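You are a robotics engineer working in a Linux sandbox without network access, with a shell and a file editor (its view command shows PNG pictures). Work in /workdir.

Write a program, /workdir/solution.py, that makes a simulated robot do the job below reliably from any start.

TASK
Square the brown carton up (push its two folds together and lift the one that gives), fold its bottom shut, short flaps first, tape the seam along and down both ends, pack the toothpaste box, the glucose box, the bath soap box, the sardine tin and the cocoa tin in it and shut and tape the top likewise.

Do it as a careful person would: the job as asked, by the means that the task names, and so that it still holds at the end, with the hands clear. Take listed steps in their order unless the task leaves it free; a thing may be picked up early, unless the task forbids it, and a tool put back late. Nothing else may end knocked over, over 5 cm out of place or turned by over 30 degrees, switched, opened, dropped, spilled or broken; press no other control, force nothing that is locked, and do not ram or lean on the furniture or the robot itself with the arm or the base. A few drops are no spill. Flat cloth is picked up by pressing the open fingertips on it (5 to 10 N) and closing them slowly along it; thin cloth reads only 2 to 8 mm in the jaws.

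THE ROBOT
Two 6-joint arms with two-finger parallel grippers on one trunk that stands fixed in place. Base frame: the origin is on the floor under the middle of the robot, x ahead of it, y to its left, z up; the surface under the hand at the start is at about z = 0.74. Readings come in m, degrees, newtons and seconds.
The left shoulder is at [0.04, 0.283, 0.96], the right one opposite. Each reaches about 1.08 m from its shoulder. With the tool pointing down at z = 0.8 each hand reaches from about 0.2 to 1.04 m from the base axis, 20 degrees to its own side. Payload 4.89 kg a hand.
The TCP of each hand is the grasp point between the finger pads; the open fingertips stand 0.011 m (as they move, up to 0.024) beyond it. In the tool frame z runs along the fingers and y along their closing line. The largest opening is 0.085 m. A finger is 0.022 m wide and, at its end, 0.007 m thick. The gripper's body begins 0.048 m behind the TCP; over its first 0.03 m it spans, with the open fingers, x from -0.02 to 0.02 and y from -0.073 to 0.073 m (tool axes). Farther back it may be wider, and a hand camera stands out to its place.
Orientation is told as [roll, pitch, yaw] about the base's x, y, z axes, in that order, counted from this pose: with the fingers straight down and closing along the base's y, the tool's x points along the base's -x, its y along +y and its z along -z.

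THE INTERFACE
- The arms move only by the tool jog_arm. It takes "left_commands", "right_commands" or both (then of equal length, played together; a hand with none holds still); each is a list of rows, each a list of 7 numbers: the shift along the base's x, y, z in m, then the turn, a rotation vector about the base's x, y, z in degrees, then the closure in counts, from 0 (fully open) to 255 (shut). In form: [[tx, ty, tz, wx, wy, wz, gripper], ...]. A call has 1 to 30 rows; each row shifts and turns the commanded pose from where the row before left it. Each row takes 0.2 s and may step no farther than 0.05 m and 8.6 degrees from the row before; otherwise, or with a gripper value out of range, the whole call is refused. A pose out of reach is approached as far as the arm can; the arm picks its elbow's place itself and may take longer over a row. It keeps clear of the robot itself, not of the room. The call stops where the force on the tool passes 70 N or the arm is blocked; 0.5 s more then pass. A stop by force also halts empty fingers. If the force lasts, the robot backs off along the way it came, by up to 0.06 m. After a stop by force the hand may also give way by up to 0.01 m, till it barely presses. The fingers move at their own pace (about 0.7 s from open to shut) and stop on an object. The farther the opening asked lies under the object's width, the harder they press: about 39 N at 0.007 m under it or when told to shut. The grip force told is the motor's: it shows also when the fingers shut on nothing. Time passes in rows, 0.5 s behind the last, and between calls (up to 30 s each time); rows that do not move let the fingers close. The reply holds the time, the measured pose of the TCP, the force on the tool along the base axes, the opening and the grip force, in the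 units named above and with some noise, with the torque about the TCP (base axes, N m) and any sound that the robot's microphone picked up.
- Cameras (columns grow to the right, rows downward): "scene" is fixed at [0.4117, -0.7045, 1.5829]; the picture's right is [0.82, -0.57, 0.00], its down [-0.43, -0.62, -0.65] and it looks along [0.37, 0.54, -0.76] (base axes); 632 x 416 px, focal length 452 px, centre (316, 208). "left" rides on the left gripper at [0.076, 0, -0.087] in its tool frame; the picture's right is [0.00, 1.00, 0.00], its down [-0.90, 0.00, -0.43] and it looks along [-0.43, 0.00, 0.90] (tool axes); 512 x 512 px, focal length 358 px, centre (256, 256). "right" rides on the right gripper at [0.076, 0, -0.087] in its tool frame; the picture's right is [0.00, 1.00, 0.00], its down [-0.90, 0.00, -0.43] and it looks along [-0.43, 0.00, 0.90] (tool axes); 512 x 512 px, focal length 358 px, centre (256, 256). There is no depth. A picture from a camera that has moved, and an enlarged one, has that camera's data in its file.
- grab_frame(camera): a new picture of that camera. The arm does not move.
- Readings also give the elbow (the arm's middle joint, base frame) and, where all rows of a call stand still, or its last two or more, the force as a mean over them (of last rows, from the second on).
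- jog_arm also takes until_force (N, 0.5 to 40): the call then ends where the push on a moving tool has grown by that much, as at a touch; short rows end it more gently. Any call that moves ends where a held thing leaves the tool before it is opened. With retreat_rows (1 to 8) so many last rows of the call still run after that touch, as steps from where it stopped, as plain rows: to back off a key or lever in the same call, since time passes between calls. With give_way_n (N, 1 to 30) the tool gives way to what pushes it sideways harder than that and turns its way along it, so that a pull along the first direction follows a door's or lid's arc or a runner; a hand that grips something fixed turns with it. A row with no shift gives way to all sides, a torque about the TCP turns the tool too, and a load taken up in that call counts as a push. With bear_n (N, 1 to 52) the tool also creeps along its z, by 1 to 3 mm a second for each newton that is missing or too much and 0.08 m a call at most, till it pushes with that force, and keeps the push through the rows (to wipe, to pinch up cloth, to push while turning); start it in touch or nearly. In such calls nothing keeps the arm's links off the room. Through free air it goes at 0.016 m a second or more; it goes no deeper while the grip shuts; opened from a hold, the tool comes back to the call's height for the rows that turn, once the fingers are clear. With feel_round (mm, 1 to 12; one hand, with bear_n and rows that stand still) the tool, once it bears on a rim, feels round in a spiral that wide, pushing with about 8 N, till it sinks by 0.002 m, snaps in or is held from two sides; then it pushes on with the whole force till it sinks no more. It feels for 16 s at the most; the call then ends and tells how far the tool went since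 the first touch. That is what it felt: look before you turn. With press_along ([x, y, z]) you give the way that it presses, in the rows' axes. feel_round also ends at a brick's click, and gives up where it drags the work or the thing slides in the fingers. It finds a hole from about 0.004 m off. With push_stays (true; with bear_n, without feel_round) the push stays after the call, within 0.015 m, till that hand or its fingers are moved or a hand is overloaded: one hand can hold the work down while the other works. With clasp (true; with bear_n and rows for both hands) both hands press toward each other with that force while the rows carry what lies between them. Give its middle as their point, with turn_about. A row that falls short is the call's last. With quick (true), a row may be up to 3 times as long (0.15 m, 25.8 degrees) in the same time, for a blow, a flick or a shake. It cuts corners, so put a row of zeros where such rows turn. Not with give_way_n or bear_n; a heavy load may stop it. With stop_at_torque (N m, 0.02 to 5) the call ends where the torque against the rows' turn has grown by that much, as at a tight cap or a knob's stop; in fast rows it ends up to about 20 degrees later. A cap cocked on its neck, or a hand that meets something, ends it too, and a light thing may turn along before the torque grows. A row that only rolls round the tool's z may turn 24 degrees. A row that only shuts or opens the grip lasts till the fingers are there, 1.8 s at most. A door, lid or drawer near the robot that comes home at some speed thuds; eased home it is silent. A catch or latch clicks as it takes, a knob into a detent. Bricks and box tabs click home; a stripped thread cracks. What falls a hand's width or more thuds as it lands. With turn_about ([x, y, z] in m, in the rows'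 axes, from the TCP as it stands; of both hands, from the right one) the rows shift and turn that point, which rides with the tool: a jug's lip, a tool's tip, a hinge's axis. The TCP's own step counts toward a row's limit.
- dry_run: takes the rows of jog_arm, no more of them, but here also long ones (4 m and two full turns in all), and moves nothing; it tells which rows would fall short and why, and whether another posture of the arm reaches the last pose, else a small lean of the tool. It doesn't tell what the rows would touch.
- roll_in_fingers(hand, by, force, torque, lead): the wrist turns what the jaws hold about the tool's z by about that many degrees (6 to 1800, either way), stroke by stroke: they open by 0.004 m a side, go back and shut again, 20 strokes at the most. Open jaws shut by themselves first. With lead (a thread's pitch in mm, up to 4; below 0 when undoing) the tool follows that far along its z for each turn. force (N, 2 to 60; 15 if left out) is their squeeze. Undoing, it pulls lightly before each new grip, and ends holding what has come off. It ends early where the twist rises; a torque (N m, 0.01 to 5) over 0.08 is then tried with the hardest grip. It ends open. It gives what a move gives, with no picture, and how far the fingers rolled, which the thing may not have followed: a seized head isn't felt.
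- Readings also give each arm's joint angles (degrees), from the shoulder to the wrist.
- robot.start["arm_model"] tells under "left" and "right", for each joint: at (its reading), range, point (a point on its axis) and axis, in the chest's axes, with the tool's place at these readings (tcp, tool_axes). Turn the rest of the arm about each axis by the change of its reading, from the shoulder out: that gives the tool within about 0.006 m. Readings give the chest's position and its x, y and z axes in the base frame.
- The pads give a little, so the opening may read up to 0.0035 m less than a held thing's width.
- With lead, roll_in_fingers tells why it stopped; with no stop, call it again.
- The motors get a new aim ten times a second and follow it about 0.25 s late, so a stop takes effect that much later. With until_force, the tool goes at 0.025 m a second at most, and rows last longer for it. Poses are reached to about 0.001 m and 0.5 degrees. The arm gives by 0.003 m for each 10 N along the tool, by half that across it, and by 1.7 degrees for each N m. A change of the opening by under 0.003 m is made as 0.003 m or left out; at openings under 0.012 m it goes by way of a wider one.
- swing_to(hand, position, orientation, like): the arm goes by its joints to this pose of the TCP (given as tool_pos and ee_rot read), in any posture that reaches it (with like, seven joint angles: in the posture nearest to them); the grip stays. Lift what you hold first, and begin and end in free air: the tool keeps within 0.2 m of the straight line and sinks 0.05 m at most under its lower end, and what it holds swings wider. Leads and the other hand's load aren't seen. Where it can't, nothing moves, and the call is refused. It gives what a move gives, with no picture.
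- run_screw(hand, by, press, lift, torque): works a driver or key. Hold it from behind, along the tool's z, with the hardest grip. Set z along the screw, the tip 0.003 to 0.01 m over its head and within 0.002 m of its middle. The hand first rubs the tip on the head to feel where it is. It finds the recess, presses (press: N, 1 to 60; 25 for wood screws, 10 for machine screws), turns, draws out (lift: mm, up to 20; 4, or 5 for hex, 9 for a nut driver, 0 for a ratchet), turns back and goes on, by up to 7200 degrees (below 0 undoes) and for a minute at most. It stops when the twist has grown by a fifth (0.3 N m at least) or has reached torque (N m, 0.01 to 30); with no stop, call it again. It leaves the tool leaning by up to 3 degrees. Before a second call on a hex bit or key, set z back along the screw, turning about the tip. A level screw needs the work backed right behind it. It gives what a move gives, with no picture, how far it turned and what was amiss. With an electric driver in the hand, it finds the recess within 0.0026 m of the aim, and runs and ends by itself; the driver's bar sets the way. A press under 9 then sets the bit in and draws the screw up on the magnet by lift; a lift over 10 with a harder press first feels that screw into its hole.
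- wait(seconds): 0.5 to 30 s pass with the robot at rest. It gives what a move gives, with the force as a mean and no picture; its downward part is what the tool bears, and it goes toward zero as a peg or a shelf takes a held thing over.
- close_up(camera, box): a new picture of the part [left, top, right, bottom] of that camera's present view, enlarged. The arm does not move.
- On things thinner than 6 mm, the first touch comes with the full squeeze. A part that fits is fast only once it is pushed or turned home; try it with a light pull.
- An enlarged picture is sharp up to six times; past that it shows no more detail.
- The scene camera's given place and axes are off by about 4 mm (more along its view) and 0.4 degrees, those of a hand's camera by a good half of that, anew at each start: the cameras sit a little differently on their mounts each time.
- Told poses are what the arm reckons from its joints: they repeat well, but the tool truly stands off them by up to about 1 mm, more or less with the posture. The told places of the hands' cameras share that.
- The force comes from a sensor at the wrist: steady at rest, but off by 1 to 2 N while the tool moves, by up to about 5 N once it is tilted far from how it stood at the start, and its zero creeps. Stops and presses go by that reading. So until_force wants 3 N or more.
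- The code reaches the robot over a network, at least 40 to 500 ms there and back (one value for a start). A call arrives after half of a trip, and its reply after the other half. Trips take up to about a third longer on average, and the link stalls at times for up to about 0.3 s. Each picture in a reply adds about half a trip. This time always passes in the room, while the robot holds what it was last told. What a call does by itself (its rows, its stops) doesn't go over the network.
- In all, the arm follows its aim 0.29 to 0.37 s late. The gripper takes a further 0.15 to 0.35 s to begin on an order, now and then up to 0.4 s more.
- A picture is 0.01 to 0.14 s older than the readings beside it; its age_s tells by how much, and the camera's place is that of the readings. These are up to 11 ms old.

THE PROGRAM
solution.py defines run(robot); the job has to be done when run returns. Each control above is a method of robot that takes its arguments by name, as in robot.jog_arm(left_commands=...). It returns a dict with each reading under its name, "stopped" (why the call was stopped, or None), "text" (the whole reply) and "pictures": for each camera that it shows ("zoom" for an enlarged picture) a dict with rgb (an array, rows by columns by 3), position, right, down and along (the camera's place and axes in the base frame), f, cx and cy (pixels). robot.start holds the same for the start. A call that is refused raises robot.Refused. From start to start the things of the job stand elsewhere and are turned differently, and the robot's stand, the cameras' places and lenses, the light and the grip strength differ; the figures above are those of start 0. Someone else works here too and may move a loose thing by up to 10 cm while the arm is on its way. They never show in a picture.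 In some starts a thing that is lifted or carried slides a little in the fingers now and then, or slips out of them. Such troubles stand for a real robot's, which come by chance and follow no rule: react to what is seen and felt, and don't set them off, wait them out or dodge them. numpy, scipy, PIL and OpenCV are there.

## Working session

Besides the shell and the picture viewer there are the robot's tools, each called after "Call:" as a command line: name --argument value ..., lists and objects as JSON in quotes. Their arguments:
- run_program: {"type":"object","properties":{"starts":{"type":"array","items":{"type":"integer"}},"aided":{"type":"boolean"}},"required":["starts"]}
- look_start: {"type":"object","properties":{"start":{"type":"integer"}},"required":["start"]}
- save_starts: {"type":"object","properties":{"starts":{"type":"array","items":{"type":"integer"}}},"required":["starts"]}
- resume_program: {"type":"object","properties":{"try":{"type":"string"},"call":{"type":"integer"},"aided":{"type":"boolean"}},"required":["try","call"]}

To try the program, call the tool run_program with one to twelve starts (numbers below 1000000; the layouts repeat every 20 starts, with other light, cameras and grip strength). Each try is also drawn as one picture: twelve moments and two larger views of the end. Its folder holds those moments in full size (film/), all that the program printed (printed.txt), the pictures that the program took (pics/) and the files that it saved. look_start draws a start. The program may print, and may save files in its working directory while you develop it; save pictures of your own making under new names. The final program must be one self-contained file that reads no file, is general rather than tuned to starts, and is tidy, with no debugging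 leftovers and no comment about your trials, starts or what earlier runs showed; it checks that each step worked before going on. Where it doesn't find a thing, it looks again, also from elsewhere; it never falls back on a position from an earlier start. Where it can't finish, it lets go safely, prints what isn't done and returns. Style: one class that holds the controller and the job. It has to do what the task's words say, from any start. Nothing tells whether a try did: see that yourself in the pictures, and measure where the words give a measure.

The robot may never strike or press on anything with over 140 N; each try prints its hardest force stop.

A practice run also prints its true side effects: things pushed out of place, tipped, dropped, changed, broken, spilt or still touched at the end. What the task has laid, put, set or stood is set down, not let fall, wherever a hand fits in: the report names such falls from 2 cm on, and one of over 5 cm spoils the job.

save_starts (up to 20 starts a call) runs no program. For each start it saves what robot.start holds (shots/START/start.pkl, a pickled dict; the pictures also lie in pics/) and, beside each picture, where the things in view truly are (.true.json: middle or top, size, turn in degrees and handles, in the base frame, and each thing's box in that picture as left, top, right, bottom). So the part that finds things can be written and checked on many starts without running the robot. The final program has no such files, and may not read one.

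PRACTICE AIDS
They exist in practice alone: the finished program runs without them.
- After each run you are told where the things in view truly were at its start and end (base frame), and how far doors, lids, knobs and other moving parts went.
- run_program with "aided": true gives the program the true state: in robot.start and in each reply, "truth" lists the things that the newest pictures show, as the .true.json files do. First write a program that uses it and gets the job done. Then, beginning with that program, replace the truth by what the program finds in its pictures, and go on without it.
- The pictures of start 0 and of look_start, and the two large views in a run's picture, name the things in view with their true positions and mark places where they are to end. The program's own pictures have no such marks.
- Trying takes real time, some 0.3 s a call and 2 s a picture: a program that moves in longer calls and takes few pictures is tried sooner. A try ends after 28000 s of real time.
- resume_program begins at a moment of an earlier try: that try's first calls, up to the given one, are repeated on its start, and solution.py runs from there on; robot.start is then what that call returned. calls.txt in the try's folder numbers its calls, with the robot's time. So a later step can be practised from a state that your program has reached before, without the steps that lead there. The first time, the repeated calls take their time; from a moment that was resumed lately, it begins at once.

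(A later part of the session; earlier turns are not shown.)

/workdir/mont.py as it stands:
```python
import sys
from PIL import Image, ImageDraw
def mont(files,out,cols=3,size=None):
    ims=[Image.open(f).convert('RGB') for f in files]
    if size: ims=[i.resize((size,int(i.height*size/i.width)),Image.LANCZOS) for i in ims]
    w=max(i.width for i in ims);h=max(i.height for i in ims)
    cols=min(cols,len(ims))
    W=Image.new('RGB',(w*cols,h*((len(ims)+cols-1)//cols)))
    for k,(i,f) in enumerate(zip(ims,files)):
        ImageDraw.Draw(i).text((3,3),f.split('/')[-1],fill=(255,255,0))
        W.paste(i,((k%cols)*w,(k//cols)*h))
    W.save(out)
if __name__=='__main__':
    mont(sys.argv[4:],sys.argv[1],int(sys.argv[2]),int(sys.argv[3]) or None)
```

View /workdir/tmp/m.png

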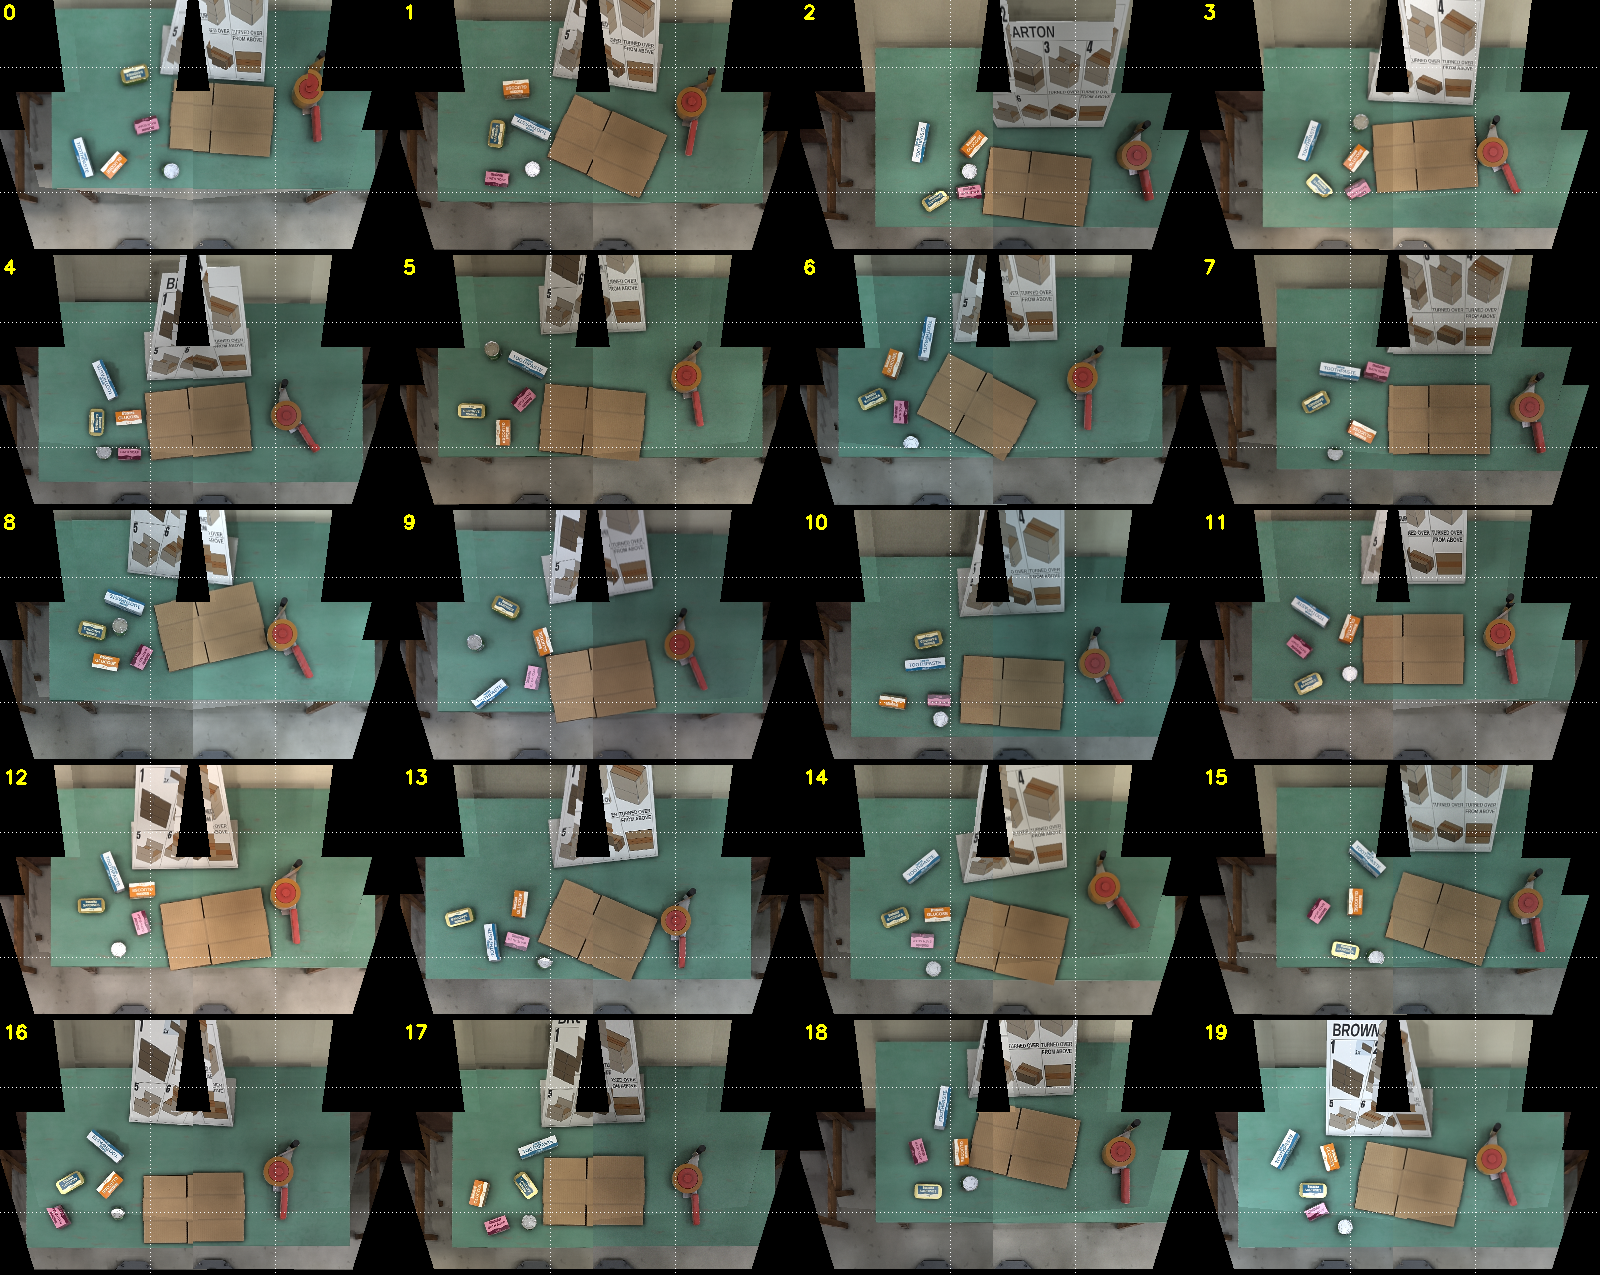

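```bash
cd /workdir; ls; nproc; free -g
```

```text
__pycache__
data.py
e1.py
e10.py
e2.py
e3.py
e4.py
e5.py
e6.py
e7.py
e8.py
e9.py
flaps.py
gaps.py
geo.py
ik.py
kin.py
lib.py
mk.sh
mont.py
pics
runs
shots
show.sh
solution.py
start0
tmp
vis.py
2
               total        used        free      shared  buff/cache   available
Mem:               3           0           3           0           0           3
Swap:              0           0           0
```

```bash
cd /workdir; cat lib.py flaps.py mk.sh show.sh
```

```text
import numpy as np, json
from scipy.spatial.transform import Rotation as Rot
np.set_printoptions(precision=4, suppress=True, linewidth=200)
R0=np.diag([-1.,1,-1])
X,Y,Z=np.eye(3)
def rpy(r,p,y): return Rot.from_euler('xyz',[r,p,y],degrees=True).as_matrix()@R0
def turn(ax,deg): return Rot.from_rotvec(np.asarray(ax,float)*np.radians(deg)).as_matrix()
def unit(v): v=np.asarray(v,float); return v/np.linalg.norm(v)
def frame(z,y):
    z=unit(z); y=unit(np.asarray(y,float)-np.dot(y,z)*z); return np.column_stack([np.cross(y,z),y,z])
LOG=open('log.txt','w')
def print(*a):
    LOG.write(' '.join(map(str,a))+'\n'); LOG.flush()
class Dev:
    more=False
    def __init__(s,robot):
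        s.robot=robot; s.r=dict(robot.start); s.T={}; s.take(robot.start)
        s.g={h:(0 if s.r[h+'_grip_width']>0.08 else 255) for h in('left','right')}
        s.cmd={h:s.pose(h) for h in('left','right')}
        s.n=0
    def take(s,r):
        s.r.update(r)
        t=r.get('truth')
        if t:
            t=t['things'] if isinstance(t,dict) else t
            s.now={x['name'].replace('brown carton ',''):x for x in t}; s.T.update(s.now)
        return r
    def pose(s,h): return np.array(s.r[h+'_tool_pos']), rpy(*s.r[h+'_ee_rot'])
    def rows(s,ways,v,w):
        cur={h:s.cmd[h] for h in ways}; out={h:[] for h in ways}
        for k in range(len(next(iter(ways.values())))):
            st={}
            for h in ways:
                wp=ways[h][k]; p,R=wp[0],wp[1]
                if len(wp)>2: s.g[h]=wp[2]
                st[h]=(np.array(p)-cur[h][0],Rot.from_matrix(R@cur[h][1].T).as_rotvec(degrees=True)); cur[h]=(np.array(p),R)
            n=int(max(1,*[max(np.ceil(np.linalg.norm(d)/v),np.ceil(np.linalg.norm(a)/w)) for d,a in st.values()]))
            for h,(d,a) in st.items(): out[h]+=[[*map(float,d/n),*map(float,a/n),int(s.g[h])]]*n
        return out,cur
    def go(s,left=None,right=None,v=0.045,w=8,log='',**kw):
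        ways={h:x for h,x in(('left',left),('right',right)) if x is not None}
        out,cur=s.rows(ways,v,w)
        n=len(next(iter(out.values())))
        for i in range(0,n,30):
            r=s.take(s.robot.jog_arm(**{h+'_commands':out[h][i:i+30] for h in out},**kw))
            if r['stopped']: break
        for h in ways:
            s.cmd[h]=s.pose(h) if (r['stopped'] or 'bear_n' in kw) else cur[h]
        if r['stopped']: s.cmd={h:s.pose(h) for h in s.cmd}
        s.log(log,ways,cur,r)
        return r
    def log(s,tag,hands=('left','right'),cur=None,r=None):
        r=r or s.r
        o=f"[{s.r['time_s']:.1f}] {tag}"
        for h in hands:
            p,R=s.pose(h)
            o+=f" |{h[0].upper()} {p}"
            if cur: o+=f" e{np.round((p-cur[h][0])*1000).astype(int)} {np.degrees(Rot.from_matrix(R@cur[h][1].T).magnitude()):.0f}d"
            o+=f" F{s.r[h+'_wrist_force']}".replace(', ',',')+(f" M{s.r[h+'_ft_torque']} w{s.r[h+'_grip_width']}".replace(', ',',') if s.more else '')
        if r.get('stopped'): o+=' STOP '+str(r['stopped'])[:60]
        known=('stops so','left_','right_','time_s','chest','left j','right j')
        ex=[l for l in r['text'].split('\n') if not l.startswith(known+('stopped',))]
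        if ex: o+=' ## '+' / '.join(ex)
        print(o)
    def pic(s,c): return s.take(s.robot.grab_frame(camera=c))['pictures'][c]
    def zoom(s,c,box): return s.take(s.robot.close_up(camera=c,box=[int(b) for b in box]))['pictures']['zoom']
    def look_at(s,p,size=0.25,cam='scene'):
        c=s.robot.start['pictures'][cam] if cam in s.robot.start.get('pictures',{}) else None
        if c is None or cam!='scene': c=getattr(s,'scam',None) or s.pic(cam)
        s.scam=c
        d=np.array(p)-c['position']; z=d@c['along']; u=c['cx']+c['f']*(d@c['right'])/z; v=c['cy']+c['f']*(d@c['down'])/z; a=c['f']*size/z
        H,W=c['rgb'].shape[:2]
        return s.zoom(cam,[max(0,u-a),max(0,v-a*.66),min(W,u+a),min(H,v+a*.66)])
    def state(s,tag='',only=None):
        o=[]
        for n,t in sorted(s.now.items()):
            if only and not any(k in n for k in only): continue
            if 'now' in t: o.append(f"{''.join(w[0] for w in n.split())}={t['now']:.0f}")
            elif n in('brown carton','red tape gun'): o.append(f"{n[-3:]}:{t['centre']} y{t['yaw']} t{t['tilt']}")
        print('   truth',tag,' '.join(o))
    def wait(s,t): r=s.take(s.robot.wait(seconds=t)); s.log('wait',r=r); return r
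def tipext(w):
    s=(w/2-0.0045)/0.0572; return 0.011+0.0498*(np.sqrt(1-s*s)-0.747)
def count(w): return int(np.interp(w,[0,0.02,0.038,0.085],[255,200,140,0]))
def press(R,w,pt,n,finger=0,off=0.002):
    ys=(-w/2-.007,w/2+.007) if finger==0 else (finger*w/2,finger*(w/2+.007))
    C=np.array([[x,y,tipext(w)] for x in(-0.011,0.011) for y in ys])@R.T
    m=C.mean(0); return pt-m+n*(off-((C-m)@n).min())
class Flaps:
    def __init__(s,c,yaw):
        s.c=c; s.Q=turn(Z,yaw); s.u,s.v=s.Q[:,0],s.Q[:,1]
    def at(s,k,b,r,along):
        w,half,dz,t={'L':(s.v,.122,-.004,s.u),'R':(-s.v,.122,-.004,s.u),'F':(s.u,.087,0,s.v),'N':(-s.u,.087,0,s.v)}[k]
        a=np.radians(b); return s.c+w*half+dz*Z+r*(Z*np.cos(a)-w*np.sin(a))+along*t, w*np.cos(a)+Z*np.sin(a)
    def short(s,sg,b,off=.002,r=.044):
        R=s.Q@turn(X,-sg*42)@rpy(0,0,-90*sg); return press(R,.05,*s.at('L' if sg>0 else 'R',b,r,0.0),0,off),R,.05
    def holder(s,b,off=.002):
        R=s.Q@turn(Y,12)@R0; return press(R,.085,*s.at('R',b,.076,-.036),-1,off),R,.085
    def pinch(s,sg,b,w,back=0,t=58):
        R=s.Q@turn(Y,-sg*b)@turn(X,-sg*t)@rpy(0,0,-90*sg); p,n=s.at('F' if sg>0 else 'N',b,.068,sg*.113); return p-back*R[:,2],R,w
    def clamp(s,dz):
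        R=s.Q@turn(X,-25)@rpy(0,0,-90); return press(R,.085,s.c+.104*s.v+dz*Z,Z),R,.085
    def straddle(s,b,w,centred=False,off=.002):
        R=s.Q@turn(X,-42)@rpy(0,0,-90); p,n=s.at('F',b,.07,.100)
        if centred: return press(R,w,p-s.u*((p-s.c)@s.u),Z,0,off),R,w
        return press(R,w,p,n,1,off),R,w
LEAN=25
GRIP=np.array([-.042,-.0145,.028]); ROLLER=np.array([.1415,-.048,.029]); TG=turn(Y,-LEAN)@rpy(0,0,180)
def gun_hand(o,G): return o+G@GRIP,G@TG
def roller_at(F,y,z,th):
    G=F.Q@turn(Y,-90)@turn(Z,270-th); return gun_hand(F.c+y*F.v+z*Z-G@ROLLER,G)
#!/bin/bash
cat lib.py "$@" > solution.py; python3 -m py_compile solution.py && date
#!/bin/bash
D=$(ls -d runs/* | tail -1); date; echo $D
python3 - $D <<'PY'
import sys,re
t=open(sys.argv[1]+'/log.txt').read()
t=re.sub(r'\n   truth ',' =>',t); t=re.sub(r' +',' ',t).replace('[ ','[').replace(' ]',']')
print(t)
PY
ls $D/pics/*${1:-zoom}.png >/dev/null 2>&1 && python3 mont.py tmp/m.png ${2:-3} ${3:-500} $(ls $D/pics/*${1:-zoom}.png | grep -v /000_)
```

```bash
cd /workdir; for f in e1.py e2.py e5.py e6.py e8.py e10.py; do echo "#### $f"; cat $f; done
```

```text
#### e1.py
def run(robot):
    s=Dev(robot)
    t=s.T['inside']
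    Q=turn(Z,t['yaw']+90); u,v=Q[:,0],Q[:,1]
    c=np.array(t['top'])+0.0445*u; c[2]=0.74
    P=lambda x,y,z: c+x*u+y*v+z*Z
    G=140
    st=lambda: s.state(only=('wall','brown'))
    def tip(p,R): return (p-0.023*R[:,2],R,G)
    RL=Q@rpy(0,0,-90); RR=Q@rpy(0,0,90)
    s.go(left=[tip(P(0,0.138,0.12),RL),tip(P(0,0.138,0.001),RL)],right=[tip(P(0,-0.31,0.12),RR),tip(P(0,-0.31,0.001),RR)],log='low')
    s.go(right=[(s.cmd['right'][0]+0.05*v,RR)],until_force=6,log='push',v=0.005)
    p0=s.cmd['right'][0].copy(); l0=s.cmd['left'][0].copy()
    s.go(right=[(p0+0.006*v,RR),(p0+0.006*v+0.015*Z,RR)],log='press'); st()
    for d in(0.012,0.016,0.020,0.024):
        s.go(right=[(p0+d*v+0.015*Z,RR)],log=f'press {d}'); st()
        if s.T['left wall']['now']>4: break
    cl=np.array([-0.011,0,0.023]); cr=np.array([-0.011,0,0.023-0.007])
    left0=l0+RL@cl; fold0=p0+RR@cr
    def both(a,squeeze=0):
        sh=-0.085*v*np.clip((a-20)/70,0,1)
        lean=np.clip(a-65,0,45); R=turn(u,-lean)@RR
        cr_=cr-np.array([0,0,min(0.010,a*0.0003)])
        f=fold0+0.17*(v*(1-np.cos(np.radians(a)))+Z*np.sin(np.radians(a)))+sh+squeeze*v-0.007*Z
        tl=np.clip(a-50,0,60)*35/60; L=turn(u,-tl)@RL
        return (left0+sh+Z*0.022*np.sin(np.radians(tl))-L@cl,L),(f-R@cr_,R)
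    def sweep(A,sq=None,hands=2):
        W=[both(a,0 if sq is None else q) for a,q in zip(A,A if sq is None else sq)]
        s.go(left=[w[0] for w in W] if hands==2 else None,right=[w[1] for w in W],log=f'arc {A[-1]}'); st()
    sweep([10,14],[d*0.7,d*0.5]); sweep([18,22,26,30],[d*0.3,d*0.15,0,0])
    s.look_at(P(0,-0.1,0.05),0.35)
    sweep([35,40,50,60,70,80,90]); sweep([100,110])
    s.look_at(P(0,-0.1,0.05),0.35)
    p,L=s.cmd['left']
    s.go(left=[(p+0.05*v+0.03*Z,L),(p+0.14*v+0.1*Z,L)],log='left off'); st()
    for top in(125,140,155):
        sweep(list(range(115,top+1,5)),hands=1)
        if top==140: s.look_at(P(0,-0.1,0.05),0.35)
        for a in(110,100,90,80):
            sweep([a],hands=1)
            if s.T['left wall']['now']>a+12: break
        sweep([90,100,110],hands=1) if a<100 else None
    s.wait(3); s.look_at(P(0,-0.1,0.05),0.35); s.state()
#### e2.py
def run(robot):
    s=Dev(robot); G=140; s.g={'left':G,'right':G}
    u,v=X,Y
    st=lambda: s.state(only=('wall','brown','bottom'))
    s.look_at([.61,-.3,.85],0.35)
    p,R=s.cmd['right']
    for d in([0,-.03,.005],[0,-.06,.008],[0,-.09,.005],[0,-.12,0],[0,-.16,0]):
        s.go(right=[(p+d,R)],log='back',v=0.01); st()
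    s.wait(5); s.look_at([.61,-.3,.85],0.35); st()
    a=np.radians(s.T['left wall']['now'])
    c=np.array(s.T['brown carton']['centre']); c=c+0.085*(Z*np.sin(a)-v*np.cos(a)); c[2]=0.74+0.087
    SG={'left':1,'right':-1}
    def hold(h,c,az,gap):
        R=turn(v,az)@turn(u,-SG[h]*30)@rpy(0,0,-90*SG[h])
        return (c+SG[h]*gap*v-R@[-0.011,0,0.011],R,0)
    def both(L,**kw): return s.go(left=[hold('left',*x) for x in L],right=[hold('right',*x) for x in L],**kw)
    s.go(right=[(p+[0,-.22,0.03],rpy(0,0,90))],log='off')
    both([(c+0.1*Z,-50,0.19),(c,-50,0.16)],log='near')
    for g in(0.13,0.124,0.121,0.119):
        both([(c,-50,g)],log=f'gap {g}',v=0.01); st()
    s.look_at([.61,-.3,.85],0.35)
    c2=c.copy(); c2[2]=0.74+0.17
    both([(c2,-50,g)],log='lift',v=0.02); st()
    both([(c2,40,g)],log='turn',w=6); st()
    c3=c.copy(); c3[2]=0.74+0.139
    both([(c3,40,g)],log='down',v=0.02); st()
    both([(c3-0.01*Z,40,g)],log='down',until_force=3); st()
    c3[2]=(s.pose('left')[0]+s.pose('left')[1]@[-0.011,0,0.011])[2]; print(c3)
    both([(c3,40,0.135)],log='open',v=0.005); st()
    both([(c3,40,0.17)],log='open'); st()
    s.look_at([.61,-.3,.85],0.35); s.state()
    for k,t in s.now.items():
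        if 'pivot' in t: print(k,t['pivot'],t['axis'],t['centre'])
#### e5.py
def run(robot):
    s=Dev(robot); u,v=X,Y
    c=np.array([0.618,-0.320,0.927]); F=Flaps(c,0)
    st=lambda: s.state(only=('left wall','brown','bottom'))
    s.scam=s.pic('scene')
    W=lambda x,d=(0,0,0): (x[0]+d,x[1],count(x[2]))
    p,R=s.cmd['right']; pl,RL=s.cmd['left']
    s.go(right=[(p+[0,-0.03,0.15],R),W(F.short(-1,0,.02))],left=[(pl+[0,0.03,0.15],RL),W(F.short(1,0,.02))],log='up')
    B=[0,10,20,32,45,58,71,84,97]
    s.go(left=[W(F.short(1,b)) for b in B],right=[W(F.short(-1,b)) for b in B],log='short'); st()
    s.go(right=[W(F.short(-1,b)) for b in(75,50)]+[W(F.short(-1,50),(0,-.02,.08)),W(F.holder(50),(0,0,.07)),W(F.holder(45))],log='round'); st()
    s.go(right=[W(F.holder(b)) for b in(56,68,79,90)],log='hold'); st()
    s.go(left=[(s.cmd['left'][0]+[0,0.06,0.04],s.cmd['left'][1]),W(F.pinch(1,0,.04,.06)),W(F.pinch(1,0,.04))],log='round'); s.log('',['right']); st()
    s.go(left=[W(F.pinch(1,0,0))],log='pinch'); s.pic('left'); st()
    s.go(left=[W(F.pinch(1,b,0)) for b in range(0,57,7)],log='F56'); s.log('',['right']); st()
    s.go(right=[W(F.holder(90),(0,0,.03))],log='lift',v=.015); s.log('',['left']); st()
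    s.go(left=[W(F.pinch(1,b,0)) for b in(63,56,49,42)],log='F63'); st()
    s.go(right=[W(F.holder(90),(0,0,.125)),W(F.pinch(-1,0,.04,.08),(0,0,.02)),W(F.pinch(-1,0,.04))],log='round'); st()
    s.go(right=[W(F.pinch(-1,0,0))],log='pinch'); s.pic('right'); st()
    s.go(right=[W(F.pinch(-1,b,0)) for b in range(0,69,7)],log='N63'); s.log('',['left']); st()
    s.go(right=[W(F.pinch(-1,b,0)) for b in (68,60,52,44,38)],log='N68'); s.log('',['left']); st()
    s.go(left=[W(F.pinch(1,36,.03))],right=[W(F.pinch(-1,38,.03))],log='open'); st()
    s.go(left=[W(F.pinch(1,36,.03,.06)),W(F.clamp(.1),(0,.06,0))],right=[W(F.pinch(-1,38,.03,.06)),([0.6,-0.6,1.05],rpy(0,0,60))],log='back'); st()
    s.go(left=[W(F.clamp(.085))],log='over'); s.pic('left'); st()
    for d in(.05,.025,0,-.005): s.go(left=[W(F.clamp(d))],log=f'down {d}',v=.012); st()
    s.go(right=[([0.6,-0.62,1.0],rpy(0,0,0),0)],log='off'); s.log('',['left'])
    s.look_at(c,0.3); s.pic('left'); s.state()
#### e6.py
def run(robot):
    s=Dev(robot); u,v=X,Y; s.g={'left':255,'right':255}; s.more=True
    c=np.array([0.618,-0.320,0.927]); F=Flaps(c,0)
    st=lambda: s.state(only=('left wall','brown','bottom','gun'))
    s.scam=s.pic('scene')
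    W=lambda x,d=(0,0,0): (x[0]+d,x[1],count(x[2]))
    s.go(right=[W(F.pinch(-1,68,0))],left=[W(F.pinch(1,36,0))],log='N68')
    s.go(left=[W(F.pinch(1,34,.03))],log='open'); st()
    s.go(left=[W(F.pinch(1,34,.03,.06)),W(F.straddle(22,.036,off=.008),(0,.07,0)),W(F.straddle(22,.036,off=.008))],log='round'); st()
    s.go(left=[W(F.straddle(b,.036)) for b in(30,40,50,60,68)],log='F68'); s.pic('left'); st()
    s.go(right=[W(F.pinch(-1,64,.02))],log='open'); st()
    s.go(right=[W(F.pinch(-1,64,.02,.06)),([0.6,-0.62,1.05],rpy(0,0,60),0)],log='back'); st()
    s.go(left=[W(F.straddle(b,w,True)) for b,w in((76,.031),(83,.028),(90,.028))],log='F90'); st()
    s.go(left=[W(F.straddle(90,.028,True),(0,0,-.008))],log='press',v=.004); st()
    s.pic('left'); s.pic('right'); st()
    g=s.T['red tape gun']; o=np.array([*g['centre'][:2],.74]); G=turn(Z,g['yaw']); p,R=gun_hand(o,G); k=count(.06)
    s.go(right=[([.6,-.68,1.0],rpy(0,0,-40),k),(p+.12*Z,R,k)],w=8.5,log='over'); s.pic('right')
    s.go(right=[(p,R,k)],log='down',v=.03)
    s.go(right=[(p,R,255)],log='grip'); s.pic('right'); st()
    s.go(right=[(p+.03*Z,R)],log='lift',v=.015); st(); s.wait(.5)
    s.go(right=[(p+.25*Z,R)],log='lift'); st(); s.pic('right')
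    P=np.array([.6,-.72,1.08])
    s.go(right=[(P,turn(Y,-90*t*t)@turn(Z,10+145*t)@TG) for t in(.25,.5,.75,1)],log='turn'); st()
    s.go(right=[roller_at(F,-.122-.014-.02,-.05,115)],log='pre'); st(); s.wait(.5); s.pic('right'); s.pic('scene'); st()
#### e8.py
def run(robot):
    s=Dev(robot); s.g={'left':count(.028),'right':255}; s.more=True
    c=np.array([0.6095,-0.3185,0.927]); F=Flaps(c,1)
    st=lambda: s.state(only=('brown','front bottom','back bottom'))
    s.scam=s.pic('scene')
    def go(L,**k):
        r=s.go(right=L,**k); st()
        if r['stopped'] or np.linalg.norm(r['right_wrist_force'])>22: raise SystemExit
    try:
        H=.1238; r=.012; T=.00175
        go([roller_at(F,-H-r-.01,-.05,145)],log='pre',v=.02,w=6)
        for d in(.002,.004,.006): go([roller_at(F,-H-r+d,-.05,145)],log=f'in {d}',v=.008)
        go([roller_at(F,-H-r+.005,-.03,145)],log='up',v=.008)
        go([roller_at(F,-H-r+.005,-.005,145)],log='up',v=.008)
        for a in(30,60,90):
            e=r-np.interp(a,[0,90],[.004,.002]); go([roller_at(F,-H+.002*a/90-e*np.cos(np.radians(a)),T+e*np.sin(np.radians(a)),np.interp(a,[0,90],[145,60]))],log=f'edge {a}',v=.015,w=5)
        go([roller_at(F,.0,T+r-.002,60)],log='top',v=.015)
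        s.look_at(c,.22)
        p,R=s.cmd['left']
        s.go(left=[(p+[0,.03,.03],R),(p+[0.1,.33,.15],R)],log='left off'); st()
        for y,d in((.03,0),(.06,-.001),(.09,-.003),(.12,0)):
            go([roller_at(F,y,T+r-d,60)],log=f'top {y} {d}',v=.015)
        s.look_at(c,.22)
        for a in(30,60,90):
            e=r; go([roller_at(F,H-.002+.002*a/90+e*np.sin(np.radians(a)),T+e*np.cos(np.radians(a)),np.interp(a,[0,90],[60,20]))],log=f'edge {a}',v=.015,w=5)
        for z in(-.02,-.045,-.07): go([roller_at(F,H+r-.001,z,20)],log=f'down {z}',v=.01)
        s.pic('left')
        for th in(35,45,55,65): go([roller_at(F,H+r-.001,-.07,th)],log=f'tilt {th}',v=.015,w=4)
        go([roller_at(F,H+r+.04,-.07,65)],log=f'away',v=.01)
    except SystemExit: pass
    s.look_at(c,.22); s.pic('left')
#### e10.py
def run(robot):
    s=Dev(robot); s.g={'left':count(.028),'right':255}
    c=np.array([0.6105,-0.349,0.927]); F=Flaps(c,2); u,v=F.u,F.v
    st=lambda: s.state(only=('brown','top flap','gun'))
    s.scam=s.pic('scene')
    s.go(right=[roller_at(F,.18,.06,65),roller_at(F,-.15,.06,90)],log='up')
    s.pic('left'); s.look_at(c+[0,.124,-.03],.12,'left'); s.scam=None
    P=np.array([.6,-.72,1.08])
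    s.go(right=[(P,turn(Y,-90*t*t)@turn(Z,9+145*t)@TG) for t in(1,.75,.5,.25,0)],log='turn')
    p,R=gun_hand(np.array([.626,-.698,.74]),turn(Z,9))
    s.go(right=[(p+.03*Z,R),(p+.008*Z,R)],v=.03,log='over'); s.wait(.5)
    s.go(right=[(p-.01*Z,R)],until_force=4,log='down',v=.004)
    p=s.cmd['right'][0]
    s.go(right=[(p,R,count(.06))],log='open'); s.go(right=[(p+.25*Z,R)],log='up'); s.pic('right'); s.pic('scene'); st()
    SG={'left':1,'right':-1}
    def hold(h,c,az,gap,Q):
        R=Q@turn(Y,az)@turn(X,-SG[h]*30)@rpy(0,0,-90*SG[h])
        return (c+SG[h]*gap*Q[:,1]-R@[-0.011,0,0.011],R,0)
    def both(L,**kw): return s.go(left=[hold('left',*x) for x in L],right=[hold('right',*x) for x in L],**kw)
    Q=F.Q; m=c.copy(); m[2]=.876
    both([(m+.1*Z,-45,.19,Q),(m,-45,.15,Q)],log='near')
    both([(m,-45,.128,Q),(m,-45,.119,Q)],log='clasp',v=.008); st()
    Q=np.eye(3); a=np.array([.60,-.32,.91])
    both([(m+.034*Z,-45,.119,F.Q),(a,-45,.119,Q),(a,45,.119,Q),(a*[1,1,0]+.835*Z,45,.119,Q)],log='turn',v=.025,w=6); st()
    b=a*[1,1,0]+.829*Z
    both([(b,45,.119,Q)],log='down',v=.004); both([(b,45,.135,Q)],log='open',v=.008); st()
    both([(b,45,.145,Q),(b,-45,.145,Q)],log='back'); 
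    both([(b,-45,.128,Q),(b,-45,.119,Q)],log='clasp',v=.008); st()
    a=np.array([.60,-.28,.855])
    both([(b+.026*Z,-45,.119,Q),(a,45,.119,Q),(a*[1,1,0]+.80*Z,45,.119,Q)],log='turn',v=.025,w=6); st()
    b=a*[1,1,0]+.793*Z
    both([(b,45,.119,Q)],log='down',v=.004); both([(b,45,.135,Q)],log='open',v=.008); st()
    both([(b+.02*Z,45,.145,Q),(b+.2*Z,20,.2,Q)],log='off')
    s.go(right=[([.5,-.65,1.1],R0)],left=[([.6,-.2,1.1],turn(X,-15)@rpy(0,0,-90))],log='look'); s.pic('left'); s.pic('scene'); s.state()
    for k,t in s.now.items():
        if 'pivot' in t: print(k,t['pivot'],t['centre'])
    print(s.T['inside'],s.T['brown carton'])
```

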